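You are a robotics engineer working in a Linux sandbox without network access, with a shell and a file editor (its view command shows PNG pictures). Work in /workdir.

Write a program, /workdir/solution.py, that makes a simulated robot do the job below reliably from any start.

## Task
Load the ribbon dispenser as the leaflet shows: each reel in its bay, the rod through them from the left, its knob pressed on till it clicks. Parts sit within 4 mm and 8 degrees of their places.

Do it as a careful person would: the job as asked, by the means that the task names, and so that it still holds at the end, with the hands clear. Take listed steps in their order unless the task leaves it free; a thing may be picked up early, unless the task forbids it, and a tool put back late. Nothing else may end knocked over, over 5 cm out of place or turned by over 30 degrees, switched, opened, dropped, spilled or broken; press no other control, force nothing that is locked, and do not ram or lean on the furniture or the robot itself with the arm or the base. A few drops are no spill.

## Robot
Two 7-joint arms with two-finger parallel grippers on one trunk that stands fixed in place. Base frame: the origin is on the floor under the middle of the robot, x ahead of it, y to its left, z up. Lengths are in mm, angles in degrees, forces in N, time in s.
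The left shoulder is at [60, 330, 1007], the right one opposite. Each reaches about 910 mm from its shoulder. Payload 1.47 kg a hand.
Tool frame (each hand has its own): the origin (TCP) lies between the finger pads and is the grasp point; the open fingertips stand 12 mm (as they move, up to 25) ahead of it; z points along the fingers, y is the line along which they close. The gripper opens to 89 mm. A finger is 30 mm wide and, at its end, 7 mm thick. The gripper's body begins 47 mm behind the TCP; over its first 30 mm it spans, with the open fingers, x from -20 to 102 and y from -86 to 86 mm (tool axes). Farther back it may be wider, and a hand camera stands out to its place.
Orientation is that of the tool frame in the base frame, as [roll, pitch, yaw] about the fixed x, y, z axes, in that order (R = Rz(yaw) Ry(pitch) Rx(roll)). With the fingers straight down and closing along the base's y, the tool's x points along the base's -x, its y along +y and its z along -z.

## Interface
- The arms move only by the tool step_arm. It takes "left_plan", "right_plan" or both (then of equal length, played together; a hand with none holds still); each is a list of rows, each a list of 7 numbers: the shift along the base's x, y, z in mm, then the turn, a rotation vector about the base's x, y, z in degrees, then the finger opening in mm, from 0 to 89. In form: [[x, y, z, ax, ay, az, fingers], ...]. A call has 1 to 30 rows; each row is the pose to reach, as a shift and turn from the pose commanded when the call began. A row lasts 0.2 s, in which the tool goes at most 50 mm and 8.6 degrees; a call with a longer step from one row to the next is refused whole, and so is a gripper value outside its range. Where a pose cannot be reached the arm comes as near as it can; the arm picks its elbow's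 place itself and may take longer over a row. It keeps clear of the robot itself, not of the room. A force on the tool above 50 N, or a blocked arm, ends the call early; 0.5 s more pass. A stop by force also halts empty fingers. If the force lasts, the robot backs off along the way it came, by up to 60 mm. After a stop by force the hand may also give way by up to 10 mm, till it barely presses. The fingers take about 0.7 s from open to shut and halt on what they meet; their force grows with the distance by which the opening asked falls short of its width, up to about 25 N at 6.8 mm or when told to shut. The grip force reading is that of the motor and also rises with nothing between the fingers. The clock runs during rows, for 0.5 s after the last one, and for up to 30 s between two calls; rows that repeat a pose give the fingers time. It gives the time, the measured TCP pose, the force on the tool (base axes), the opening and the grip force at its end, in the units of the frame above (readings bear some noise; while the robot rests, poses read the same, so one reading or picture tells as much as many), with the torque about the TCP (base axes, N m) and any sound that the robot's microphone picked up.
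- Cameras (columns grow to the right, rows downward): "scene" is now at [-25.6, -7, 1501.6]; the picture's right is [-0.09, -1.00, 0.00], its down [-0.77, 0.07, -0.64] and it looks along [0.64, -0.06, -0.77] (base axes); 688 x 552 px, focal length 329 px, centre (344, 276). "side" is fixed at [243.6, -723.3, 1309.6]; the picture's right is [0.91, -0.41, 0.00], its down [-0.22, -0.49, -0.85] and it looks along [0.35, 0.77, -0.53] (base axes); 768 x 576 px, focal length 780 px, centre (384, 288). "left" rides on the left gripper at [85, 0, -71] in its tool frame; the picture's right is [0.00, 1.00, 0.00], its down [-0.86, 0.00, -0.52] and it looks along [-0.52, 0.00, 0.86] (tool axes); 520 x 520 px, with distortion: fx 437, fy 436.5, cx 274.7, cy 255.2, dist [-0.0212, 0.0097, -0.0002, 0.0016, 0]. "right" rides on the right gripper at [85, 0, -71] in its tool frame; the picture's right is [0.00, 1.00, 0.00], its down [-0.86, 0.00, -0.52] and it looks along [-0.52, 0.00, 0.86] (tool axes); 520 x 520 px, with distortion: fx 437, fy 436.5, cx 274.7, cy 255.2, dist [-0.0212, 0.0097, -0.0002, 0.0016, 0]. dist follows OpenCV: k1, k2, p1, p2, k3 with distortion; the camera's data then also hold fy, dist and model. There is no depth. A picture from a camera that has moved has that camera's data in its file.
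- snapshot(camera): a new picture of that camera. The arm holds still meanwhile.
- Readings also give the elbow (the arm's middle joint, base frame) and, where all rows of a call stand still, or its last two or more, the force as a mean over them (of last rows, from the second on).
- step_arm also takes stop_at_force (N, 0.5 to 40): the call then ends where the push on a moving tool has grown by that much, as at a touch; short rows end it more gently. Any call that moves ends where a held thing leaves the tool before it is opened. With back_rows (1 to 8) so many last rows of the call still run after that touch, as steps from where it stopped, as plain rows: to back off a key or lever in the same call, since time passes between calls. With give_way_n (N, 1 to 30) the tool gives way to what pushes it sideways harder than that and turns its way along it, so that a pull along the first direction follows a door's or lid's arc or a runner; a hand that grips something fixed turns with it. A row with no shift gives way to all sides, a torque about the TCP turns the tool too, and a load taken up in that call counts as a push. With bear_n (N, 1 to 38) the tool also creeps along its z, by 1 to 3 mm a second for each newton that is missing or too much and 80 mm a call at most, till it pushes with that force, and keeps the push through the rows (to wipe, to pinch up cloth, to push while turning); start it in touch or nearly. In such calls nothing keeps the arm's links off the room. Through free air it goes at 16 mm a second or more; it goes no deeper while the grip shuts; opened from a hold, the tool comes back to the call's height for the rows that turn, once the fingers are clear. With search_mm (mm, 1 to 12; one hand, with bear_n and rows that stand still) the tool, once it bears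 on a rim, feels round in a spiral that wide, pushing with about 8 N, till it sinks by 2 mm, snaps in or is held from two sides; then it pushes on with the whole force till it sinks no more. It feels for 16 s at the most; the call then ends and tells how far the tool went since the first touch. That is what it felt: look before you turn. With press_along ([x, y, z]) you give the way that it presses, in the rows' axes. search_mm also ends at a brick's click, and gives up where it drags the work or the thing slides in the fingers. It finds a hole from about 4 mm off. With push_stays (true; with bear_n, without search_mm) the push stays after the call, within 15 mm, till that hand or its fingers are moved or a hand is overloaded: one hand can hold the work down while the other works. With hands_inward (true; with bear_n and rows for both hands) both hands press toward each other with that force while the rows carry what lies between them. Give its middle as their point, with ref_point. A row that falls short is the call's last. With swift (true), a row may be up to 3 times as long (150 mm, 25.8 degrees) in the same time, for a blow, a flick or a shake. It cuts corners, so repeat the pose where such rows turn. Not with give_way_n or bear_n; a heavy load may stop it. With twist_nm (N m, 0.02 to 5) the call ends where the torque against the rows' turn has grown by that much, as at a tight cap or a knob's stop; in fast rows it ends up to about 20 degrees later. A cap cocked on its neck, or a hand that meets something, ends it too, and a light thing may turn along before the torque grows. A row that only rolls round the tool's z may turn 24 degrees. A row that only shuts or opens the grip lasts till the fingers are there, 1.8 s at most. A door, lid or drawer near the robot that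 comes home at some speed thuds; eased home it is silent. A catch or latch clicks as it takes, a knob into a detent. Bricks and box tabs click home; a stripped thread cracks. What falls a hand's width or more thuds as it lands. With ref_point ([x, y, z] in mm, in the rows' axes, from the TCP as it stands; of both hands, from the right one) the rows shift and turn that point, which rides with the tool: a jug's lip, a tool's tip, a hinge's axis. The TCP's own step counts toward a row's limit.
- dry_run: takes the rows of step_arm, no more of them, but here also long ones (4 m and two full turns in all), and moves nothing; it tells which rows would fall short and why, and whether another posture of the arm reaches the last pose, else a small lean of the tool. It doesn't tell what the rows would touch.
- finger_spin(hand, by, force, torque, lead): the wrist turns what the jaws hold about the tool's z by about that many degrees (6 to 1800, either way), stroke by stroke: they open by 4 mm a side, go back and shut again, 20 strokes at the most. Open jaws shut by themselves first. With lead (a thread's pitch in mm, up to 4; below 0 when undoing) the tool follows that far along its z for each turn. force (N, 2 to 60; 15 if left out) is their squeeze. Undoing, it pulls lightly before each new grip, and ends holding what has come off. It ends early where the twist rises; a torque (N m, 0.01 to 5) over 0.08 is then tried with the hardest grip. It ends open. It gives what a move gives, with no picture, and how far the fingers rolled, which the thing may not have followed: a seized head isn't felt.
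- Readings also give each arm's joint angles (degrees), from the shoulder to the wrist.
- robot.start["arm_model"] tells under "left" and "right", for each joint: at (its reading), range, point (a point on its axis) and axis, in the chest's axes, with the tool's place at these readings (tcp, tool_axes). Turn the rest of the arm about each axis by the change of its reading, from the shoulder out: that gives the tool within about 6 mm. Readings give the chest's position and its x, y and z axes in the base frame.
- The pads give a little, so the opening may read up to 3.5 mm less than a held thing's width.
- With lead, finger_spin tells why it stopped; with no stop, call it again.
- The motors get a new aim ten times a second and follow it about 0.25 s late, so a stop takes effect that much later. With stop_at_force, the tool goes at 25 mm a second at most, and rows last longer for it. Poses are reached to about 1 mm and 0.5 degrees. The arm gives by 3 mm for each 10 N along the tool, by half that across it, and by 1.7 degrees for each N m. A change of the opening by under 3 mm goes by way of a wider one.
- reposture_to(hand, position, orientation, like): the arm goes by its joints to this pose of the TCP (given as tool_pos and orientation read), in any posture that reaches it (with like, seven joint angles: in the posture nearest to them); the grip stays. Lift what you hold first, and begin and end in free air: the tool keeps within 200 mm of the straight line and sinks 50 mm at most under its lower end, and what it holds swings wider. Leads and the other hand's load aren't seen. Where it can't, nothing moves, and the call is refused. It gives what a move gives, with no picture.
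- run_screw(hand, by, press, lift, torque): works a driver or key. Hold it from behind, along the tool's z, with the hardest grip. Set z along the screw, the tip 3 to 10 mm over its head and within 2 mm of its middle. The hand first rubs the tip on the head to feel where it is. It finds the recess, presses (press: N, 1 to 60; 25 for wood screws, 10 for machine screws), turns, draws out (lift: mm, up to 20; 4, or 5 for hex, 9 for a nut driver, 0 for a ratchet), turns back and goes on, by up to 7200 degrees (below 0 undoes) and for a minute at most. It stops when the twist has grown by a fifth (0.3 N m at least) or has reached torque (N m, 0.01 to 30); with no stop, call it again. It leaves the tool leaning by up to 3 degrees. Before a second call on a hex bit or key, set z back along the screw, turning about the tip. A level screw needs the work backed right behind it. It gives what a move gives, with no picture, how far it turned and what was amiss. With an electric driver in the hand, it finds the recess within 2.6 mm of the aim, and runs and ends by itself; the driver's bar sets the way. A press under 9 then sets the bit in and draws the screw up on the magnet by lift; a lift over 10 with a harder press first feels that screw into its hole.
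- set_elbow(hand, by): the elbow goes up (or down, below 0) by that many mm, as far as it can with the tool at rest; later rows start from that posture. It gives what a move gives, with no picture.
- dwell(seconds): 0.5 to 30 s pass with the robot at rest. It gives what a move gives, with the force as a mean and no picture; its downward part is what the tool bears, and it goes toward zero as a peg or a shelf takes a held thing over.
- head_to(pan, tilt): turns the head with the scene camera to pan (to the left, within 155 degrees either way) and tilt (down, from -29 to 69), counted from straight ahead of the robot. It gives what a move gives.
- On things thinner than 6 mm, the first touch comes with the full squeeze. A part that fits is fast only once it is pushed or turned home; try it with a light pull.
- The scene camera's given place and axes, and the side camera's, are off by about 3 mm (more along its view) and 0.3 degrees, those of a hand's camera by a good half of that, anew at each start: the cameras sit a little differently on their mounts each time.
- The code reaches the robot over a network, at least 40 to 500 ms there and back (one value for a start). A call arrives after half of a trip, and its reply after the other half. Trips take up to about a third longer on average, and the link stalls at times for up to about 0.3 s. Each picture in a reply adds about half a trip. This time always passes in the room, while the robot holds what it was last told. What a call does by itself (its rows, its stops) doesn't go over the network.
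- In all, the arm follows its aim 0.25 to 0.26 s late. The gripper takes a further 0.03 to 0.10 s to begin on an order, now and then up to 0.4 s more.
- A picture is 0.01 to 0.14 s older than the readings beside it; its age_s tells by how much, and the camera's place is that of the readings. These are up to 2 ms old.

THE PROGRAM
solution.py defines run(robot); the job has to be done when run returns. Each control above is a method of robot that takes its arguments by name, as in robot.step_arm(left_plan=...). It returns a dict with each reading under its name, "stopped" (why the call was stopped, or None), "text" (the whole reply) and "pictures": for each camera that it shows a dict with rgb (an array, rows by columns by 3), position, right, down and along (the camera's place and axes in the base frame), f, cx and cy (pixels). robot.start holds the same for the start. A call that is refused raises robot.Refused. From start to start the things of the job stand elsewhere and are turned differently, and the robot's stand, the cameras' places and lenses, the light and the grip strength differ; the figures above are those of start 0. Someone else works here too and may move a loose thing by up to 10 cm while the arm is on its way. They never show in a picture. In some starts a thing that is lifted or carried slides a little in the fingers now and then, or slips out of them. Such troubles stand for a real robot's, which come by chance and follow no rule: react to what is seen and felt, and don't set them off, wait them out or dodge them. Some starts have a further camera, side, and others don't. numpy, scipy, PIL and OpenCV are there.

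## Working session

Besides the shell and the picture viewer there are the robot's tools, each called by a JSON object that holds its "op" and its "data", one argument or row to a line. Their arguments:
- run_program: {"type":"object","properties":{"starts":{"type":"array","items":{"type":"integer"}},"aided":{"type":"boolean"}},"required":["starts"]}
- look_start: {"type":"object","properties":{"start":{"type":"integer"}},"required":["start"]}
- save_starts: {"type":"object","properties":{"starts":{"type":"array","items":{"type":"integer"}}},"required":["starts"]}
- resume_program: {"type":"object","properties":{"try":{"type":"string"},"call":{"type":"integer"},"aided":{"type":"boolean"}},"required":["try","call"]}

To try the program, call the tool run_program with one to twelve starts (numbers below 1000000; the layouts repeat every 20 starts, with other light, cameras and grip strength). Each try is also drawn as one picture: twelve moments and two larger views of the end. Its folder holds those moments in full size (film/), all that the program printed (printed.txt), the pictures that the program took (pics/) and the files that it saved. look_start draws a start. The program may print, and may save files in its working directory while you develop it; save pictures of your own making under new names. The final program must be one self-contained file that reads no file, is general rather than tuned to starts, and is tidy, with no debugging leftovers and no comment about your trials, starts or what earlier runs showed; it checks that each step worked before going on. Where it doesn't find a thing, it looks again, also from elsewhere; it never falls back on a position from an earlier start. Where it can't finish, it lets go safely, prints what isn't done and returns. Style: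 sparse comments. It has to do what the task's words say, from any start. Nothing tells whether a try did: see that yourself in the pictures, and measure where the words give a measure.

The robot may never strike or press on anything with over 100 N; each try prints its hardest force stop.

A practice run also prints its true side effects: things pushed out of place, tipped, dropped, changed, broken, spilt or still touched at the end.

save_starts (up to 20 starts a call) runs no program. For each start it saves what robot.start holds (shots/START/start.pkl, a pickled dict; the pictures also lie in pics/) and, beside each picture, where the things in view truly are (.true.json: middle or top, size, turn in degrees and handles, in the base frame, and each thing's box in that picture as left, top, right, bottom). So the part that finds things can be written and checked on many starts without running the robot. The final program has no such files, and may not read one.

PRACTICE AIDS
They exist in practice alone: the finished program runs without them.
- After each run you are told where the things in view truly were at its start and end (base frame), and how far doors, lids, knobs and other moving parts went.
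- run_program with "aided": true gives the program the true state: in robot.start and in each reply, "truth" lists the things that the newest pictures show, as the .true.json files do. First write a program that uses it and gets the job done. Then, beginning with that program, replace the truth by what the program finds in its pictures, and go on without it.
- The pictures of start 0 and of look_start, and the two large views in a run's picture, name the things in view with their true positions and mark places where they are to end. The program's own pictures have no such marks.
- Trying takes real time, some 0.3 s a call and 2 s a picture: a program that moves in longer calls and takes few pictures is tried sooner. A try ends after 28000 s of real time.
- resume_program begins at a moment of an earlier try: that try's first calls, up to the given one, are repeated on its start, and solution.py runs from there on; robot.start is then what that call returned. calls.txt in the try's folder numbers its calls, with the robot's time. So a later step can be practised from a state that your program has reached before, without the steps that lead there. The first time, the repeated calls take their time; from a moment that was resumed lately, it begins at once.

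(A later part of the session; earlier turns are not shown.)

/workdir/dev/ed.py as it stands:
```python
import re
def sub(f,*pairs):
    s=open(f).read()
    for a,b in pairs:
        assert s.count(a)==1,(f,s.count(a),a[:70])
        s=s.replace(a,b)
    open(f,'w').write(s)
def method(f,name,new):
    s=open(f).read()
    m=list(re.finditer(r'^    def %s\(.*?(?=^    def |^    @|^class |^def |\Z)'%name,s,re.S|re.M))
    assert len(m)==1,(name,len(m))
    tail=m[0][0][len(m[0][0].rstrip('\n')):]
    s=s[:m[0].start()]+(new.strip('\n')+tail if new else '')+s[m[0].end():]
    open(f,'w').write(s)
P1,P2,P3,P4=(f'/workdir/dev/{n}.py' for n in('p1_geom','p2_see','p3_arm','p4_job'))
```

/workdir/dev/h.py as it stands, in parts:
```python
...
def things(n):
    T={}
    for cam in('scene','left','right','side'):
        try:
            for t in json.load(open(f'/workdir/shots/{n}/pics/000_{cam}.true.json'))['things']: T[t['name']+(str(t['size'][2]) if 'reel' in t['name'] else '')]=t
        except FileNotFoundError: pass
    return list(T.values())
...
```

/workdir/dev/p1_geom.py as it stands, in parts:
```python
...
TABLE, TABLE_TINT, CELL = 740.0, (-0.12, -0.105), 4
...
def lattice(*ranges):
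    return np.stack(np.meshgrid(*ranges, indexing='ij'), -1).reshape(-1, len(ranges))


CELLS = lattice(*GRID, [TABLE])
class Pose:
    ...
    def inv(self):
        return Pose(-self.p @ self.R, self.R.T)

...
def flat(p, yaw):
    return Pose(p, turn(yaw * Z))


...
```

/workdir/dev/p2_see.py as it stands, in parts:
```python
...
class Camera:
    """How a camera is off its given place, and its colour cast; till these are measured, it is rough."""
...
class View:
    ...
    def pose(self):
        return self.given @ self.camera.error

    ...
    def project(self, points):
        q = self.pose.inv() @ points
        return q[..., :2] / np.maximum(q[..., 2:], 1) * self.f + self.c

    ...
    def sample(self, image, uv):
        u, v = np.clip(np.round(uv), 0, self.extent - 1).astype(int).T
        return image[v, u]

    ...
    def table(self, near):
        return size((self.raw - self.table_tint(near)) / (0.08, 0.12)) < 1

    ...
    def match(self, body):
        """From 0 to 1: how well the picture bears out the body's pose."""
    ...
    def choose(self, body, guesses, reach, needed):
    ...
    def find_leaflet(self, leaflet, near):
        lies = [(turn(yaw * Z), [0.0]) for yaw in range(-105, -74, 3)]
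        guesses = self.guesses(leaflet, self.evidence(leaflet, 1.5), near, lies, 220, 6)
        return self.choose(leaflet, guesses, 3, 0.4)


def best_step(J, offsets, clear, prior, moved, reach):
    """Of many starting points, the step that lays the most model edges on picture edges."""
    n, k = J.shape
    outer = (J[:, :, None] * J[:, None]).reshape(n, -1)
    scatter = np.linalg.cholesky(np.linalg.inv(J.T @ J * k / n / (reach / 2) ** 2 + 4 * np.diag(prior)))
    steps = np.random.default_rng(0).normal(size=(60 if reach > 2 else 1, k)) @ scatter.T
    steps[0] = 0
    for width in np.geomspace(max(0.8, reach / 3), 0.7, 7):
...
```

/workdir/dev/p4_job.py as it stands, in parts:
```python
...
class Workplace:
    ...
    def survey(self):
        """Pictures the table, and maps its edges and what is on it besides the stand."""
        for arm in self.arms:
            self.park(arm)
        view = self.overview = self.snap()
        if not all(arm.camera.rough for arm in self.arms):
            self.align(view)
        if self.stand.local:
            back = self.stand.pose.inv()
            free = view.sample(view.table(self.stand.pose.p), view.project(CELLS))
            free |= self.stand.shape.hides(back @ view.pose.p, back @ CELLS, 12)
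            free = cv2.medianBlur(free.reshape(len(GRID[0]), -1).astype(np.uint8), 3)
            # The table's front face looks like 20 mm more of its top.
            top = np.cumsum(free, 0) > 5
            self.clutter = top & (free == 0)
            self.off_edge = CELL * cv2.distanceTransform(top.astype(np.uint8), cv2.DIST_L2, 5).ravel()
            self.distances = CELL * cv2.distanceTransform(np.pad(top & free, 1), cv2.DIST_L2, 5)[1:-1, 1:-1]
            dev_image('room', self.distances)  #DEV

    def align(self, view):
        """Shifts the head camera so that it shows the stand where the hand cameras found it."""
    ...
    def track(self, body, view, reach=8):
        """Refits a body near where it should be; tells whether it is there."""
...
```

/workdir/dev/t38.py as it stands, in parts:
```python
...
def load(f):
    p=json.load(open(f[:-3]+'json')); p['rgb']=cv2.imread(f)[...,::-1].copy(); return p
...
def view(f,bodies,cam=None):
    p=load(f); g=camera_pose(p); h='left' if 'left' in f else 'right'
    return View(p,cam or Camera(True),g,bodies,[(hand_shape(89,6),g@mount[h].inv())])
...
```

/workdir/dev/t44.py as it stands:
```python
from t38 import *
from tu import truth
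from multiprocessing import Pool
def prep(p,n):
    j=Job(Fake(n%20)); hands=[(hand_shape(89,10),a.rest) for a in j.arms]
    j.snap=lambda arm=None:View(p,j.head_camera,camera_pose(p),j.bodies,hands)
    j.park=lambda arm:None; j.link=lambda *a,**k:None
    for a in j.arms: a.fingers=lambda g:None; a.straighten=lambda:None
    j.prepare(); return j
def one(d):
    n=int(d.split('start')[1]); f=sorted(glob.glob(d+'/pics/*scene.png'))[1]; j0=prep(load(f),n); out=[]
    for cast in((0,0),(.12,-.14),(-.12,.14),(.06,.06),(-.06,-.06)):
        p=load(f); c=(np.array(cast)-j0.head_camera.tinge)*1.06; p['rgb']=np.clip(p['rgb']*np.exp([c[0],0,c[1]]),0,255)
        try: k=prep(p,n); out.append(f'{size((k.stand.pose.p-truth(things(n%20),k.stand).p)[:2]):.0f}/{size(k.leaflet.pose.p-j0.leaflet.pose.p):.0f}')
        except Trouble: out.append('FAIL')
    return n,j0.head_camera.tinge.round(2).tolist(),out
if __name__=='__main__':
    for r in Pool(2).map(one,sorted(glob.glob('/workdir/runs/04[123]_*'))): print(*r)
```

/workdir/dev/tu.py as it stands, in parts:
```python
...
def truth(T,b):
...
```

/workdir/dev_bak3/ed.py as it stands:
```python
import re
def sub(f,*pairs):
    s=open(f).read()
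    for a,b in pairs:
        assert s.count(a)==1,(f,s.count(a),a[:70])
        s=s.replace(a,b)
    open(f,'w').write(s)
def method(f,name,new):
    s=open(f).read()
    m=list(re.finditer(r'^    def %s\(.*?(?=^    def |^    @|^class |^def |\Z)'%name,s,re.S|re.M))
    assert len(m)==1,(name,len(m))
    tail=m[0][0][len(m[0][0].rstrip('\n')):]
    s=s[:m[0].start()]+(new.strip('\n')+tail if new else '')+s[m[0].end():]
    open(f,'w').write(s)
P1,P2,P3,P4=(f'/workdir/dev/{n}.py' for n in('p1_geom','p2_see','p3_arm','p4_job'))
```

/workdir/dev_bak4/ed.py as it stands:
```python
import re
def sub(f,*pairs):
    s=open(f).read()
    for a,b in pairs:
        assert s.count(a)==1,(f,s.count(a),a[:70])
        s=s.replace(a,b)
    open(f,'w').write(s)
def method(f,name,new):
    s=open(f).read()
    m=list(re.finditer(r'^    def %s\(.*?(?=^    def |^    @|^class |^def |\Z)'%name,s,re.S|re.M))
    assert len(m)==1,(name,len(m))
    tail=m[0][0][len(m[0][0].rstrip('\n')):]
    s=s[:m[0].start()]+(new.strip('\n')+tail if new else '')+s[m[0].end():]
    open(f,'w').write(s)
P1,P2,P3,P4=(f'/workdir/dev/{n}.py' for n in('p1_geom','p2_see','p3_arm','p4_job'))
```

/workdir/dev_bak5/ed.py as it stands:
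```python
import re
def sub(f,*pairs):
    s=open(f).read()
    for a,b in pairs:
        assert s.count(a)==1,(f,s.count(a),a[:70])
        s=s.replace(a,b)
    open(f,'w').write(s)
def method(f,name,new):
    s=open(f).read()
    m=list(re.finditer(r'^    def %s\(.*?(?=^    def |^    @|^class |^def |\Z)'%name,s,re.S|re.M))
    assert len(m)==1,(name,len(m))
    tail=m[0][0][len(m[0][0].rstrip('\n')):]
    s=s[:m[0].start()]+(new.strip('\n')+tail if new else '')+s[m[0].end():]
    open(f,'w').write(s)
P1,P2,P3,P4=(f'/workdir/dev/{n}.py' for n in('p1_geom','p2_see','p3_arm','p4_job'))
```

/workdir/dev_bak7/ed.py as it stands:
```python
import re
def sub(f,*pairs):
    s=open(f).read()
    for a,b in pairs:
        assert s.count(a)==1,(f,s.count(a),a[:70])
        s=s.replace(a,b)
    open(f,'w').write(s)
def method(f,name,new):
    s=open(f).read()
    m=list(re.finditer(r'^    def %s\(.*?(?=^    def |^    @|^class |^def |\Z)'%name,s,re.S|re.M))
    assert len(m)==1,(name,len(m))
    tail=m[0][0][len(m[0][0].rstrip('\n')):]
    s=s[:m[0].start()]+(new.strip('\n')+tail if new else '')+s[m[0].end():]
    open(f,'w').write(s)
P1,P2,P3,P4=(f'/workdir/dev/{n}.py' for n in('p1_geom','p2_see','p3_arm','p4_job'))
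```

```bash
cd /workdir/dev; cat > t56.py <<'E'
from t44 import *
cv2.setNumThreads(1)
def one(d):
    n=int(d.split('start')[1]); f=sorted(glob.glob(d+'/pics/*scene.png'))[1]
    T=things(n%20); L=[t for t in T if t['name']=='leaflet' and abs(t['centre'][1])<250]
    if not L: return None
    k=prep(load(f),n); v=k.overview; s=k.stand; s.pose=truth(T,s)
    t=flat((*L[0]['centre'][:2],TABLE),L[0]['yaw'])@(0,-97.5,0)
    a=k.leaflet.pose.p-t; k.align(v); ok=k.track(k.leaflet,v,5); b=(k.leaflet.pose.p-t)[:2]; m=v.match(k.leaflet)
    v.find_leaflet(k.leaflet,k.leaflet.pose.p)
    return n,L[0]['centre'],L[0]['size'],L[0]['yaw'],a[:2],b,round(m,2),(k.leaflet.pose.p-t)[:2],round(v.match(k.leaflet),2),round(k.leaflet.pose.yaw,1)
if __name__=='__main__':
    for r in Pool(2).map(one,sorted(glob.glob('/workdir/runs/04[3458]_*')+glob.glob('/workdir/runs/050_*'))):
        if r: print(*r)
E
python t56.py
```

```text
6012 [845.0, -159.0, 873.0] [420.0, 193.0, 265.0] -90.0 [11.01  6.34] [8.3  3.58] 0.72 [8.06 3.21] 0.72 -90.1
6015 [794.0, -95.0, 873.0] [420.0, 193.0, 265.0] -90.0 [-3.92 -0.78] [-3.27  1.71] 0.67 [-3.29  1.75] 0.68 -90.2
6017 [794.0, -95.0, 873.0] [420.0, 193.0, 265.0] -90.0 [ 7.93 -2.52] [4.53 0.68] 0.65 [ 4.67 -6.15] 0.66 -89.1
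7001 [734.0, 26.0, 873.0] [420.0, 193.0, 265.0] -87.0 [5.36 3.08] [ 6.14 -0.11] 0.8 [ 6.14 -0.11] 0.8 -87.2
7007 [744.0, -95.0, 873.0] [420.0, 193.0, 265.0] -90.0 [ 4.52 -2.11] [7.9  0.41] 0.71 [7.91 0.41] 0.71 -89.8
7009 [794.0, -45.0, 873.0] [420.0, 193.0, 265.0] -90.0 [3.2  2.57] [6.11 0.78] 0.79 [6.11 0.78] 0.79 -89.5
7012 [845.0, -159.0, 873.0] [420.0, 193.0, 265.0] -90.0 [8.63 5.88] [7.9  0.39] 0.76 [7.9 0.4] 0.76 -91.0
7015 [794.0, -95.0, 873.0] [420.0, 193.0, 265.0] -90.0 [6.52 2.18] [5.57 0.82] 0.63 [5.57 0.82] 0.63 -89.9
7017 [794.0, -95.0, 873.0] [420.0, 193.0, 265.0] -90.0 [26.66 -3.5 ] [18.11 -7.16] 0.68 [18.14 -7.22] 0.68 -89.6
8001 [734.0, 26.0, 873.0] [420.0, 193.0, 265.0] -87.0 [2.41 4.89] [-2.05 -0.36] 0.69 [-2.07 -0.35] 0.69 -86.7
8007 [744.0, -95.0, 873.0] [420.0, 193.0, 265.0] -90.0 [ 6.31 -1.5 ] [7.11 0.05] 0.75 [7.11 0.04] 0.75 -89.6
8009 [794.0, -45.0, 873.0] [420.0, 193.0, 265.0] -90.0 [17.42 -9.56] [17.32 -5.34] 0.65 [-0.56  1.17] 0.66 -90.1
8012 [845.0, -159.0, 873.0] [420.0, 193.0, 265.0] -90.0 [ 8.32 -0.83] [6.53 0.36] 0.74 [6.52 0.35] 0.74 -90.3
8015 [794.0, -95.0, 873.0] [420.0, 193.0, 265.0] -90.0 [18.2  -2.78] [ 9.82 -3.33] 0.69 [ 9.81 -3.28] 0.69 -90.0
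8017 [794.0, -95.0, 873.0] [420.0, 193.0, 265.0] -90.0 [ 2.71 -0.57] [-2.93  0.65] 0.65 [-2.78  0.57] 0.65 -90.2
```

```bash
cd /workdir/dev; python - <<'E'
from ed import *
sub(P2,('''        return self.choose(leaflet, guesses, 3, 0.4)
''','''        return self.choose(leaflet, guesses, 3, 0.4)

    def ground(self, leaflet, table):
        """Sets the leaflet's foot where the table ends; its printed lines pass too easily for that edge."""
        depths = np.arange(-40, 21)
        points = leaflet.pose @ lattice(range(-190, 191, 10), depths, [0])
        bare = self.sample(table, self.project(points)).reshape(-1, len(depths)).mean(0) > 0.3
        if bare.any() and not bare[-1]:
            leaflet.pose = leaflet.pose @ Pose(depths[bare].max() * Y)
'''))
sub(P4,('''            back = self.stand.pose.inv()
            free = view.sample(view.table(self.stand.pose.p), view.project(CELLS))
''','''            back, table = self.stand.pose.inv(), view.table(self.stand.pose.p)
            view.ground(self.leaflet, table)
            free = view.sample(table, view.project(CELLS))
'''))
E
cat > t56.py <<'E'
from t44 import *
cv2.setNumThreads(1)
def one(d):
    n=int(d.split('start')[1]); F=sorted(glob.glob(d+'/pics/*scene.png')); f=F[1]
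    T=things(n%20); L=[t for t in T if t['name']=='leaflet' and abs(t['centre'][1])<250]
    k=prep(load(f),n); s=k.stand; s.pose=truth(T,s)
    t=flat((*L[0]['centre'][:2],TABLE),L[0]['yaw'])@(0,-96.5,0) if L else 0*X
    a=k.leaflet.pose.p-t; k.left.camera=Camera(); k.survey(); b=k.leaflet.pose.p-t; k.survey(); c=k.leaflet.pose.p-t
    return n%20,bool(L),round(a[0]),round(b[0]),round(c[0])
if __name__=='__main__':
    R=sorted(Pool(2).map(one,sorted(glob.glob('/workdir/runs/04[3458]_*')+glob.glob('/workdir/runs/050_*'))))
    print([r[2:] for r in R if r[1]]); print([(r[0],*r[2:4]) for r in R if not r[1]])
E
python t56.py
```

```text
[(1, 5, 5), (4, 3, 3), (4, 6, 6), (5, 5, 5), (2, 2, 2), (16, 7, 7), (7, 3, 3), (8, 4, 4), (10, 6, 6), (-5, 3, 3), (6, 5, 5), (17, 3, 3), (2, 5, 5), (7, 5, 5), (26, 9, 9)]
[(0, 702, 701), (0, 703, 699), (2, 694, 700), (2, 707, 702), (3, 791, 801), (3, 807, 804), (4, 754, 750), (4, 755, 754), (5, 750, 749), (5, 761, 754), (6, 753, 749), (6, 756, 752), (8, 720, 722), (8, 723, 727), (10, 800, 802), (10, 807, 801), (10, 815, 803), (11, 694, 700), (11, 705, 700), (11, 723, 704), (13, 749, 749), (13, 750, 747), (13, 756, 755), (14, 751, 753), (14, 752, 750), (14, 761, 754), (16, 772, 778), (16, 781, 783), (16, 792, 781), (18, 781, 800), (18, 794, 799), (18, 799, 799), (19, 845, 850), (19, 861, 853), (19, 863, 850)]
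```

```bash
cd /workdir; md5sum solution.py dev_bak13/final_v8.py; wc -l solution.py dev/p*.py; grep -n "def ground" -A32 dev/p2_see.py
```

```text
72ace480e165c56c24e5e0abf897b060  solution.py
72ace480e165c56c24e5e0abf897b060  dev_bak13/final_v8.py
  1701 solution.py
    48 dev/p0_dev.py
   326 dev/p1_geom.py
   315 dev/p2_see.py
   199 dev/p3_arm.py
   902 dev/p4_job.py
  3491 total
227:    def ground(self, leaflet, table):
228-        """Sets the leaflet's foot where the table ends; its printed lines pass too easily for that edge."""
229-        depths = np.arange(-40, 21)
230-        points = leaflet.pose @ lattice(range(-190, 191, 10), depths, [0])
231-        bare = self.sample(table, self.project(points)).reshape(-1, len(depths)).mean(0) > 0.3
232-        if bare.any() and not bare[-1]:
233-            leaflet.pose = leaflet.pose @ Pose(depths[bare].max() * Y)
234-
235-
236-def best_step(J, offsets, clear, prior, moved, reach):
237-    """Of many starting points, the step that lays the most model edges on picture edges."""
238-    n, k = J.shape
239-    outer = (J[:, :, None] * J[:, None]).reshape(n, -1)
240-    scatter = np.linalg.cholesky(np.linalg.inv(J.T @ J * k / n / (reach / 2) ** 2 + 4 * np.diag(prior)))
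241-    steps = np.random.default_rng(0).normal(size=(60 if reach > 2 else 1, k)) @ scatter.T
242-    steps[0] = 0
243-    for width in np.geomspace(max(0.8, reach / 3), 0.7, 7):
244-        miss = (offsets - (steps @ J.T)[..., None]).astype(np.float32)
245-        like = clear * np.exp(-0.5 * (miss / np.float32(width)) ** 2)
246-        pick = like.argmax(2)[..., None]
247-        miss, weight = (np.take_along_axis(a, pick, 2)[..., 0] for a in (miss, like))
248-        stiffness = (weight @ outer).reshape(-1, k, k) + np.diag(prior)
249-        steps += np.linalg.solve(stiffness, ((weight * miss) @ J - prior * (moved + steps))[..., None])[..., 0]
250-    return steps[(weight.sum(1) - (moved + steps) ** 2 @ prior).argmax()]
251-
252-
253-def fit(bodies, views, reaches=(5, 3, 2), camera=None):
254-    """Moves the bodies, and the camera on its mount if one is given, till model and picture edges agree."""
255-    n = 6 * len(bodies)
256-    rough = not camera and any(view.camera.rough for view in views)
257-    slack = [(20, 20, 4 if rough else 0.001, 0.001, 0.001, 20) if b.level else (10, 10, 10, 8, 8, 8) for b in bodies]
258-    for body in bodies:
259-        if body.level and not rough:
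```

```bash
cd /workdir; ls dev_bak13; for f in p1_geom p2_see p3_arm p4_job; do diff dev_bak13/$f.py dev/$f.py; done
```

```text
final_v8.py
p0_dev.py
p1_geom.py
p2_see.py
p3_arm.py
p4_job.py
226a227,234
>     def ground(self, leaflet, table):
>         """Sets the leaflet's foot where the table ends; its printed lines pass too easily for that edge."""
>         depths = np.arange(-40, 21)
>         points = leaflet.pose @ lattice(range(-190, 191, 10), depths, [0])
>         bare = self.sample(table, self.project(points)).reshape(-1, len(depths)).mean(0) > 0.3
>         if bare.any() and not bare[-1]:
>             leaflet.pose = leaflet.pose @ Pose(depths[bare].max() * Y)
> 
128,129c128,130
<             back = self.stand.pose.inv()
<             free = view.sample(view.table(self.stand.pose.p), view.project(CELLS))
---
>             back, table = self.stand.pose.inv(), view.table(self.stand.pose.p)
>             view.ground(self.leaflet, table)
>             free = view.sample(table, view.project(CELLS))
488,490c489,493
<         for goal, tilt, arm, end in itertools.product(goals, (0, 15, -15), self.nearest(stand.pose.p), (180, 0)):
<             grip = Pose(43 * Z, tool(end, tilt))
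<             if all(arm.reaches(pose @ grip + up * Z, spare) and self.clear(pose @ grip @ hand_points(89), 5, family)
---
>         for (opening, caution, shift), goal, tilt, arm, end in itertools.product(
>                 ((89, 1, 0), (76, 0.2, 0), (76, 0.2, 22), (76, 0.2, -22)), goals, (0, 15, -15),
>                 self.nearest(stand.pose.p), (180, 0)):
>             grip, hand = Pose((shift, 0, 43), tool(end, tilt)), hand_points(opening)
>             if all(arm.reaches(pose @ grip + up * Z, spare) and self.clear(pose @ grip @ hand, 5, family, caution)
496c499
<         arm.opening, target = 89, goal @ grip
---
>         arm.opening, target = opening, goal @ grip
650a654,656
>                 for part in (*self.reels, self.rod, self.knob):
>                     if part.local and not part.carrier:
>                         self.locate(part)
```

```bash
cd /workdir; sed -n 1,470p dev/p4_job.py
```

```text
from p3_arm import *  #IMPORT


class Workplace:
    """Looks for things, and moves the hands and what they hold among them."""

    def __init__(self, robot):
        self.link = Link(robot)
        self.arms = self.left, self.right = Arm(self.link, 'left'), Arm(self.link, 'right')
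        self.stand, self.rod, self.knob, self.leaflet = Stand(), Rod(), Knob(), Leaflet()
        self.reels = [Reel('red reel', 18, -34.6, (0.92, 0.05, 0.25, 0.12)),
                      Reel('pink reel', 34, -4.0, (0.45, 0.12, 0.11, 0.09)),
                      Reel('purple reel', 26, 30.6, (0.26, 0.43, 0.11, 0.14))]
        self.bodies = [self.stand, *self.reels, self.rod, self.knob, self.leaflet]
        self.middle, self.misses, self.setbacks = np.array([620, -50, TABLE + 25]), 0, 0
        # Grips that have failed on the part being fetched, and the heights at which the fingers met something.
        self.tried, self.met = [], []
        self.head_camera, self.head_shifts = Camera(), []
        self.overview = self.distances = self.off_edge = self.clutter = None

    def other(self, arm):
        return self.left if arm is self.right else self.right

    def nearest(self, point):
        return sorted(self.arms, key=lambda arm: size((arm.shoulder - point)[:2]))

    def loaded(self):
        return [body for body in self.bodies if body.carrier is self.stand]

    def on_axis(self, x, z=HOLE):
        return self.stand.pose @ (x, 0, z)

    def snap(self, arm=None):
        name = arm.name if arm else 'scene'
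        self.link('dwell', seconds=0.5)
        picture = self.link('snapshot', camera=name)['pictures'][name]
        given = camera_pose(picture)
        if arm:
            given.p = arm.pose @ arm.mount.p
            arm.check_load()
        hands = [(hand_shape(a.gap, 6 if a is arm else 10), a.pose) for a in self.arms]
        return View(picture, arm.camera if arm else self.head_camera, given, self.bodies, hands)

    def points(self, arm, pose, gap=None):
        points, body = hand_points(round(arm.gap) if gap is None else gap), arm.load
        return pose @ (np.r_[points, body.local @ np.r_[body.shape.corners, body.shape.skin]] if body else points)

    def clear(self, points, margin, but=(), caution=1.0):
        for body in self.bodies:
            if body.local and body not in but and not body.held:
                near, needed = body.pose.inv() @ points, margin + caution * body.berth
                near = near[size(near) < size(body.shape.corners).max() + needed]
                if len(near) and body.shape.distance(near) < needed:
                    return False
        return points[:, 2].min() > TABLE + min(margin, 2)

    def apart(self, points, arm, pose):
        return hand_shape(arm.gap, 10).distance(pose.inv() @ points) > 35

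    def raised(self, arm, pose, extra=0):
        height = TABLE + (arm.load.height if arm.load else 95) + extra
        return pose + Z * max(0, height - self.points(arm, pose)[:, 2].min())

    def travel(self, arm, goal, alone=True):
        """Up as far as needed, across and gently down."""
        if alone:
            self.park(self.other(arm))
        for wary, back, extra in itertools.product((True, False), (0, -60, -130), (0, 20, 40, 80)):
            start, end = self.raised(arm, arm.aim, extra), self.raised(arm, goal, extra)
            stops = start, start + back * X, end + back * X, end
            way = arm.path(*stops[1:3], 12)
            if (all(self.clear(self.points(arm, pose), 5) for pose in way)
                    and all(arm.reaches(pose, 0.1) for pose in way[::4] if wary)):
                break
        else:
            raise Trouble(f'there is no free way for the {arm.name} hand')
        if end.p[2] < goal.p[2] + 12:
            return arm.move(*stops, goal)
        arm.move(*stops)
        if not arm.feel(goal.p - arm.aim.p, 6, 5):
            raise Trouble(f'the {arm.name} hand met something on its way down')

    def untwist(self, arm):
        """Takes a twisted arm into the open without turning its hand, and straightens it there."""
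        if arm.twisted:
            with contextlib.suppress(Trouble):
                self.travel(arm, Pose(arm.rest.p, arm.aim.R), alone=False)
            if arm.pose.p[2] > TABLE + 170:
                arm.straighten()

    def park(self, arm):
        self.unload(arm)
        self.untwist(arm)
        if size(arm.pose.step_to(arm.rest)) > 15:
            self.travel(arm, arm.rest, alone=False)
            if abs(arm.read('joint angles')[2]) > 20:
                arm.straighten()

    def look(self, arm, target, toward, distance=215, slope=58, beside=()):
        """A picture of target, taken looking toward a heading or as near to it as the arm can."""
        choices = []
        for aside, steeper, yaw in lattice(range(-180, 180, 15), (-10, 0, 12), range(-100, 101, 50)):
            sight = turn((toward + aside) * Z) @ turn((slope + steeper) * Y) @ X
            R = tool(toward + aside + 180 + yaw)
            R = swing(R @ arm.mount.R[:, 2], sight) @ R
            cost = abs(aside) + abs(steeper) + between(R[:, 2], -Z)
            choices.append((cost, Pose(target - distance * sight - R @ arm.mount.p, R)))
        for _, pose in sorted(choices, key=lambda choice: choice[0]):
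            points = self.points(arm, pose, 89)
            if (points[:, 2].min() > TABLE + 70 and self.clear(points, 15) and arm.reaches(pose)
                    and all(self.apart(points, self.other(arm), there) for there in beside)):
                arm.opening = 89
                self.travel(arm, pose, alone=not beside)
                view = self.snap(arm)
                if arm.camera.rough:
                    view.untinge(view.table_tint(target) - TABLE_TINT)
                return view
        raise Trouble(f'the {arm.name} camera cannot get a view')

    def survey(self):
        """Pictures the table, and maps its edges and what is on it besides the stand."""
        for arm in self.arms:
            self.park(arm)
        view = self.overview = self.snap()
        if not all(arm.camera.rough for arm in self.arms):
            self.align(view)
        if self.stand.local:
            back, table = self.stand.pose.inv(), view.table(self.stand.pose.p)
            view.ground(self.leaflet, table)
            free = view.sample(table, view.project(CELLS))
            free |= self.stand.shape.hides(back @ view.pose.p, back @ CELLS, 12)
            free = cv2.medianBlur(free.reshape(len(GRID[0]), -1).astype(np.uint8), 3)
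            # The table's front face looks like 20 mm more of its top.
            top = np.cumsum(free, 0) > 5
            self.clutter = top & (free == 0)
            self.off_edge = CELL * cv2.distanceTransform(top.astype(np.uint8), cv2.DIST_L2, 5).ravel()
            self.distances = CELL * cv2.distanceTransform(np.pad(top & free, 1), cv2.DIST_L2, 5)[1:-1, 1:-1]
            dev_image('room', self.distances)  #DEV

    def align(self, view):
        """Shifts the head camera so that it shows the stand where the hand cameras found it."""
        stand, known = self.stand, self.stand.pose
        if stand.level and self.track(stand, view, 6) and view.match(stand) > 0.5 and stand.pose.near(known, 20, 3):
            self.head_shifts.append(view.camera.error.p + (known.p - stand.pose.p) @ view.given.R)
            view.camera.error = Pose(np.median(self.head_shifts, 0))
        dev_print('align', view.match(stand), known.p - stand.pose.p, view.camera.error.p)  #DEV
        stand.pose = known

    def hints(self, body):
        """Where to look for a body: its last place, patches of its colour on the table, then all along it."""
        if body.local:
            yield body.pose.p[:2]
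        around = lattice(*[range(-80, 81, 20)] * 2, [0])
        for _ in range(2):
            self.survey()
            spots = self.overview.spots(body, self.middle, 480, 6)
            yield from [spot[:2] for spot in spots if self.room(spot + around).any()][:2]
        yield from (self.middle + lattice([0], [150, -150, 0, 300, -300], [0]))[:, :2]

    def locate(self, body, hand=None, side=0):
        """Finds a body with a hand camera; gives the arm and its picture."""
        for n, hint in enumerate(self.hints(body), side + self.misses):
            spot = np.r_[hint, TABLE + body.middle]
            for _ in range(2):
                arm = self.nearest(spot)[0]
                if hand and size((hand.shoulder - spot)[:2]) < 725:
                    arm = hand
                view = self.look(arm, spot, arm.sense * (-50, -130, 60)[n % 3], 230)
                if not self.search(body, view, spot):
                    break
                off, spot[:2] = size((body.pose.p - spot)[:2]), body.pose.p[:2]
                if off < 45:
                    return arm, view
        self.misses += 1
        raise Trouble(f'the {body.name} was not found')

    def search(self, body, view, spot):
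        if body is self.stand and not body.level:
            body.drop()
        there = self.track(body, view)
        moved = view.find(body, spot, 170, view.match(body) + 0.02 if there else body.sure)
        if body is self.stand:
            moved |= self.tipped(view, spot, view.match(body) if there or moved else body.sure)
            if moved:
                self.orient([view])
        if moved: dev_note('search', body, view)  #DEV
        return there or moved

    def tipped(self, view, spot, match):
        """Whether the picture is matched clearly better by the stand with one side up on something."""
        stand, before = self.stand, self.stand.pose
        stand.level = False
        self.likeliest(stand, [before @ Pose(4 * Z, turn(4 * axis)) for axis in (X, Y, -X, -Y)], [view])
        view.find(stand, spot, 170, view.match(stand) + 0.02)
        if not (view.match(stand) > match + 0.06 and 1.5 < between(stand.pose.R[:, 2], Z) < 20
                and abs(stand.bottom - TABLE) < 5):
            stand.level, stand.pose = True, before
        return not stand.level

    def likeliest(self, body, poses, views):
        """Of several poses of a body, takes the one that suits it and its contents best."""
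        family, found = [b for b in self.bodies if body in (b, b.carrier)], []
        for body.pose in poses:
            fit([body], views)
            found.append((sum(view.match(b) for view in views for b in family), body.pose))
        body.pose = max(found, key=lambda pair: pair[0])[1]
        dev_print('likeliest', np.array([m for m, _ in found]))  #DEV

    def orient(self, views):
        self.likeliest(self.stand, [self.stand.pose @ flat((0, 0, 0), yaw) for yaw in (0, 180)], views)

    def track(self, body, view, reach=8):
        """Refits a body near where it should be; tells whether it is there."""
        if not body.local:
            return False
        before = body.local
        fit([body], [view], (reach, 5, 2))
        dev_note('track', body, view)  #DEV
        if view.match(body) > body.sure - 0.06 * body.local.near(before, 1.5, 1.5):
            return True
        body.local = before
        return False

    def follow(self, body, view, within=10):
        before = body.pose
        if not self.track(body, view, 14) or size(before.p - body.pose.p) > within:
            raise Trouble(f'the {body.name} is not where it was')

    def calibrate(self, arm):
        """Finds how the camera sits on the hand, from three views of the stand."""
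        if not arm.camera.rough:
            return
        stand = self.stand
        seen, view = self.locate(stand, arm)
        found = [(view, stand.pose.p, view.match(stand))] if seen is arm else []
        for toward in (-50, -150, 80)[len(found):]:
            view = self.look(arm, self.on_axis(0, 25), arm.sense * (toward + 15 * (self.setbacks % 3)))
            if not self.search(stand, view, self.on_axis(0, 25)):
                raise Trouble('the stand is not where it was')
            found.append((view, stand.pose.p, view.match(stand)))
        if not stand.level:
            return
        views, places, matches = zip(*found)
        unknowns = np.vstack([np.c_[X, Y, -view.pose.R] for view in views])
        x, y, *shift = np.linalg.lstsq(unknowns, np.ravel(np.array(places) - TABLE * Z), rcond=None)[0]
        stand.pose, arm.camera.error, arm.camera.rough = flat((x, y, TABLE), stand.pose.yaw), Pose(shift), False
        fit([stand], views, (5, 3, 2), arm.camera)
        self.orient(views)
        fit([stand], views, (4, 2), arm.camera)
        dev_note(f'calibrate {Pose().step_to(arm.camera.error)} {np.array(matches)}', stand, *views)  #DEV
        if any(view.match(stand) < max(stand.sure, match - 0.08) for view, match in zip(views, matches)):
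            arm.camera = Camera(rough=True)
            raise Trouble('the views of the stand disagree')
        balance(stand, views)

    def room(self, points):
        return self.distances[cell(points)]

    def off_stand(self, points):
        return size(np.maximum(np.abs(self.stand.pose.inv() @ points)[..., :2] - (80, 42), 0))

    def space(self, points):
        return np.minimum(self.room(points), self.off_stand(points))

    def stretch(self, points, arms=()):
        return np.max([size((points - arm.shoulder)[..., :2]) for arm in arms or self.arms], 0)

    def grips(self, body):
        """Tool poses that close across a round part's diameter, or on its ends; the firmest first."""
        pose, tip, choices = body.pose + body.hold.x * body.pose.axis, fingertip(body.width), []
        line, by_ends = np.linspace(-1, 1, 12) * body.hold.span, body.hold.by_ends
        lying = abs(pose.axis[2]) < 0.85
        if by_ends and not lying:
            return []
        pose.p[2] = max(pose.p[2], TABLE + SHAFT + 1)
        bottom = (pose @ body.shape.ring(0, body.radius)[0])[:, 2].min() - body.half * abs(pose.axis[2])
        floor = max(bottom, TABLE) + (body.sunk if lying and bottom > TABLE + 5 and not body.cramped else 2.5)
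        floor = max([floor] + [z + 1 for z in self.met if z < pose.p[2]])
        across, deep = lattice(np.arange(-18, 18.1, 1.5), np.arange(-3, 19, 1.0)).T
        yaws = pose.yaw + 90 * by_ends + np.arange(0, 360, 180 if lying else 30)
        leans = (0, -12, 12) if body.cramped and lying and not by_ends else (0,)
        for yaw, tilt, lean in lattice(yaws, range(-30, 61, 10), leans):
            R = turn(lean * pose.axis) @ tool(yaw, tilt)
            along = pose.axis * (pose.axis @ R[:, 1])
            R = swing(R[:, 1], unit(along if by_ends else R[:, 1] - along)) @ R
            x, _, z = X if by_ends else pose.axis @ R
            covered = (np.clip((16 - np.abs(across[:, None] + x * line)) / 2, 0, 1)
                       * np.clip((deep[:, None] - z * line + 1) / 7, 0, 1)).mean(1)
            places = pose.p - np.c_[across, 0 * deep, tip - deep] @ R.T
            lowest = places[:, 2] + tip * R[2, 2] - 15 * abs(R[2, 0]) - (body.width / 2 + 18) * abs(R[2, 1])
            awkward = 0.004 * abs(tilt - body.tilt) + 0.02 * abs(lean)
            worth = covered - awkward - 0.01 * np.abs(across) - 0.003 * np.abs(deep - 8)
            good = np.flatnonzero((lowest >= floor) & (covered > (0.1 if self.met else 0.25)))
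            while len(good):
                best = good[worth[good].argmax()]
                choices.append((worth[best], Pose(places[best], R)))
                good = good[size(places[good] - places[best]) > (2.5 if lying else 6)]
        return [pose for _, pose in sorted(choices, key=lambda choice: -choice[0])]

    def fits(self, body, pose, margin):
        """Whether the hand has room there, both shut on the body and opened."""
        shut, opened = (hand_points(gap) for gap in (body.width, body.width + 22))
        housing, caution = pose @ opened[opened[:, 2] < -50], 0.2 if body.cramped else 1
        return (not self.clutter[cell(housing[housing[:, 2] < TABLE + 42])].any()
                and all(self.clear(pose @ points, margin, [body], caution) for points in (shut, opened)))

    def plan(self, arm, body, uses, suits):
        """A grip that suits, and is free here and at one of the tool poses that uses gives for it."""
        known, useless = {}, set()

        def reaches(pose):
            key = (*pose.R.round(1).ravel(), *pose.p // 50)
            if key not in known:
                known[key] = arm.reaches(pose, 0.8) and arm.reaches(self.raised(arm, pose), 0.4)
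            return known[key]

        for pose in self.grips(body):
            grip = pose.inv() @ body.pose
            kind = (*grip.p.round(), *grip.axis.round(1))
            if kind not in useless and reaches(pose) and suits(pose) and self.fits(body, pose, 2 - body.cramped):
                if any(reaches(use) and self.fits(body, use, 2) for use in uses(grip)):
                    return pose
                useless.add(kind)
        return None

    def pick(self, arm, body, view, uses):
        """Takes a part that view shows; tells whether there was a grip for it."""
        opening, vacant = body.width + 22, view.vacancy(body)
        cradled = abs(body.pose.axis[2]) < 0.12 and body.pose.p[2] > TABLE + body.perch and body.hold == body.holds[0]

        def suits(pose):
            points = pose @ hand_points(opening)
            return (not any(pose.near(tried, 30, 25) for tried in self.tried)
                    and (body.cramped or cradled and pose.R[2, 2] < -0.92 or vacant(points[points[:, 2] < TABLE + 30])))

        pose = self.plan(arm, body, uses, suits)
        if pose is None:
            return False
        self.park(self.other(arm))
        self.tried.append(pose)
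        arm.opening = opening
        self.travel(arm, pose @ Pose(-48 * Z))
        close, before = self.snap(arm), body.pose
        self.follow(body, close, 12)
        fit([body], [close, view], (5, 3, 2))
        if close.match(body) < body.sure:
            self.follow(body, close)
        dev_note('pick', body, close, view)  #DEV
        pose = Pose(body.pose.p, swing(before.axis, body.pose.axis)) @ (pose + -before.p)
        pose = self.plan(arm, body, uses, functools.partial(pose.near, mm=6, degrees=8)) or pose
        if not self.fits(body, pose, 0.3):
            raise Trouble(f'the {body.name} cannot be gripped as planned')
        arm.move(pose @ Pose(-32 * Z))
        if not arm.feel(pose.p - arm.pose.p, 4, 4) and not arm.pose.near(pose, 3, 3):
            self.met.append(self.points(arm, arm.pose)[:, 2].min())
            if self.met[-1] < body.pose.p[2] < min(self.met[:-1], default=np.inf):
                self.tried.pop()
            arm.move(pose @ Pose(-48 * Z))
            dev_print('met', self.met, body.pose.p)  #DEV
            raise Trouble(f'the fingers met something at the {body.name}')
        arm.settle(pose, 1.0)
        if arm.touches:
            arm.move(arm.pose + 2 * Z)
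        arm.take(body, body.width)
        body.local.p[1] = 0
        self.withdraw(arm)
        if not arm.load:
            raise Trouble(f'the {body.name} holds fast')
        self.tried, self.met = [], []
        return True

    def threaded(self, body):
        """How far the rod is into the stand, or the knob on the rod's end."""
        mouth, front = (-WALL, TIP) if body is self.rod else (HOME - WALL, 12)
        x, *aside = body.pose.inv() @ self.on_axis(mouth)
        askew = between(body.pose.axis, self.stand.pose.R @ body.place.axis)
        return front - x if size(aside) < 8 and askew < 30 and x > -15 else -np.inf

    def withdraw(self, arm):
        """Raises the hand, having drawn off a threaded rod or knob; a part that holds fast is let go."""
        part = arm.load
        if part in (self.rod, self.knob) and self.threaded(part) > -4:
            if part is self.rod:
                hole = self.on_axis(-WALL)
                arm.move(Pose(hole, swing(part.pose.axis, self.stand.pose.axis)) @ (arm.aim + -hole))
            if not arm.feel(-(self.threaded(part) + 8) * part.pose.axis, 1.6 if part is self.knob else 4, 1.5):
                dev_print('pulled', self.stand.pose.inv() @ part.pose.p, self.link.clicked)  #DEV
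                arm.relax()
                self.leave_fast(arm)
        low = arm.aim
        rise = self.raised(arm, low).p[2] - low.p[2]
        if arm.load and rise > 1:
            arm.move(low + min(rise, 10) * Z)
            self.link('dwell', seconds=1.5)
            dev_print('weight', arm.read('mean force'))  #DEV
            if arm.read('mean force')[2] < -1:
                arm.move(low)
                self.leave_fast(arm)
        if rise > 1:
            arm.move(self.raised(arm, low))

    def leave_fast(self, arm):
        part = arm.load
        arm.release(self.stand if size(self.stand.pose @ part.place.p - part.pose.p) < 12 else None)

    def measure_load(self, arm, view):
        """Finds how the held part sits in the fingers."""
        body = arm.load
        match = view.match(body) if self.track(body, view, 14) else 0
        if match < 0.55:
            pivot = body.pose.R.T @ arm.pose.R[:, 1]
            rotations = [body.pose.R @ turn(pivot * pitch) for pitch in range(-60, 61, 6)]
            if not view.find_near(body, rotations, max(body.sure, match + 0.03)) and not match:
                raise Trouble(f'the {body.name} does not show in the fingers')
            dev_note(f'slid {match:.2f}', body, view)  #DEV

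    def check_grip(self, arm, pose):
        if not self.fits(arm.load, pose, 0) or not arm.reaches(pose, 0.2):
            raise Trouble(f'the {arm.load.name} sits badly in the fingers')

    def places(self, body, *arms):
        """Free places that these arms reach and where the part has not lain yet, the safest first."""
        space, stretch, places = self.space(CELLS), self.stretch(CELLS, arms), []
        safety = 4 * np.minimum(space, 55) + np.minimum(self.off_edge, 120) + 60 * self.overview.shows(CELLS, body)
        effort = 3 * np.maximum(stretch - 700, 0) + 0.1 * stretch + 0.08 * size(CELLS - body.pose.p)
        worth = safety - effort - 1000 * (space < 15)
        for _ in range(6):
            spot = CELLS[worth.argmax()]
            places += [flat(spot, yaw) for yaw in body.headings]
            worth[size(CELLS - spot) < 30] -= 1000
        return [place for place in places if not any(place.near(old, 25, 15) for old in body.laid)]

    def lays(self, body, places, give, grip):
        """Tool poses that lay a part on its side, or up to give degrees off that for a more upright hand."""
        R = placing(grip, 0 * X, X).R
        R = turn(unit(np.cross(R[:, 2], -Z)) * min(give, between(R[:, 2], -Z))) @ R
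        bottom, fingertips = ((points @ R[2]).min() for points in (grip @ body.shape.corners, hand_points(body.width)))
        if bottom > fingertips + 2 + give / 4:
            return []
        low = Pose(R @ grip.p * (-1, -1, 0) + max(0.5 - bottom, 2.5 - fingertips) * Z, R)
        return [place @ low for place in places if self.space(place @ low @ grip @ body.shape.skin).min() > 8]

    def resorts(self, body, arm):
        """Ways for an arm to put a part down, those first that bring it to the hand that will use it."""
        user = {self.rod: self.left, self.knob: self.right}.get(body, arm)
        hand, own = Pose((body.radius + 18) * Z, tool(0)), self.places(body, arm)
        opened = hand @ hand_points(round(2 * body.radius) + 22)
        handy = [place for place in self.places(body, arm, user)
                 if self.clear(place @ opened, 4, [body]) and user.reaches(place @ hand)]
        return [functools.partial(self.lays, body, places, give)
                for places, give in ((handy, 0), (handy, 22), (own, 0), (own, 22), (own, 90))]

    def let_go(self, arm, depth):
        """Lowers what the hand holds till it touches down, and leaves it there."""
        if arm.feel(-(depth - 4) * Z):
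            arm.feel(-9 * Z, 1.8, 0.6)
        arm.relax()
        arm.release()
        self.withdraw(arm)

    def unload(self, arm):
        """Puts what the hand holds back where it lay, or else on the table."""
        body = arm.load
        if not body:
            return
        if body is not self.stand:
            self.track(body, self.snap(arm), 14)
            poses = [placing(body.local, arm.origin.p, arm.origin.axis)] if arm.origin else []
            for pose in poses + [pose for lays in self.resorts(body, arm) for pose in lays(body.local)]:
                above = self.points(arm, pose + 5 * Z)
```

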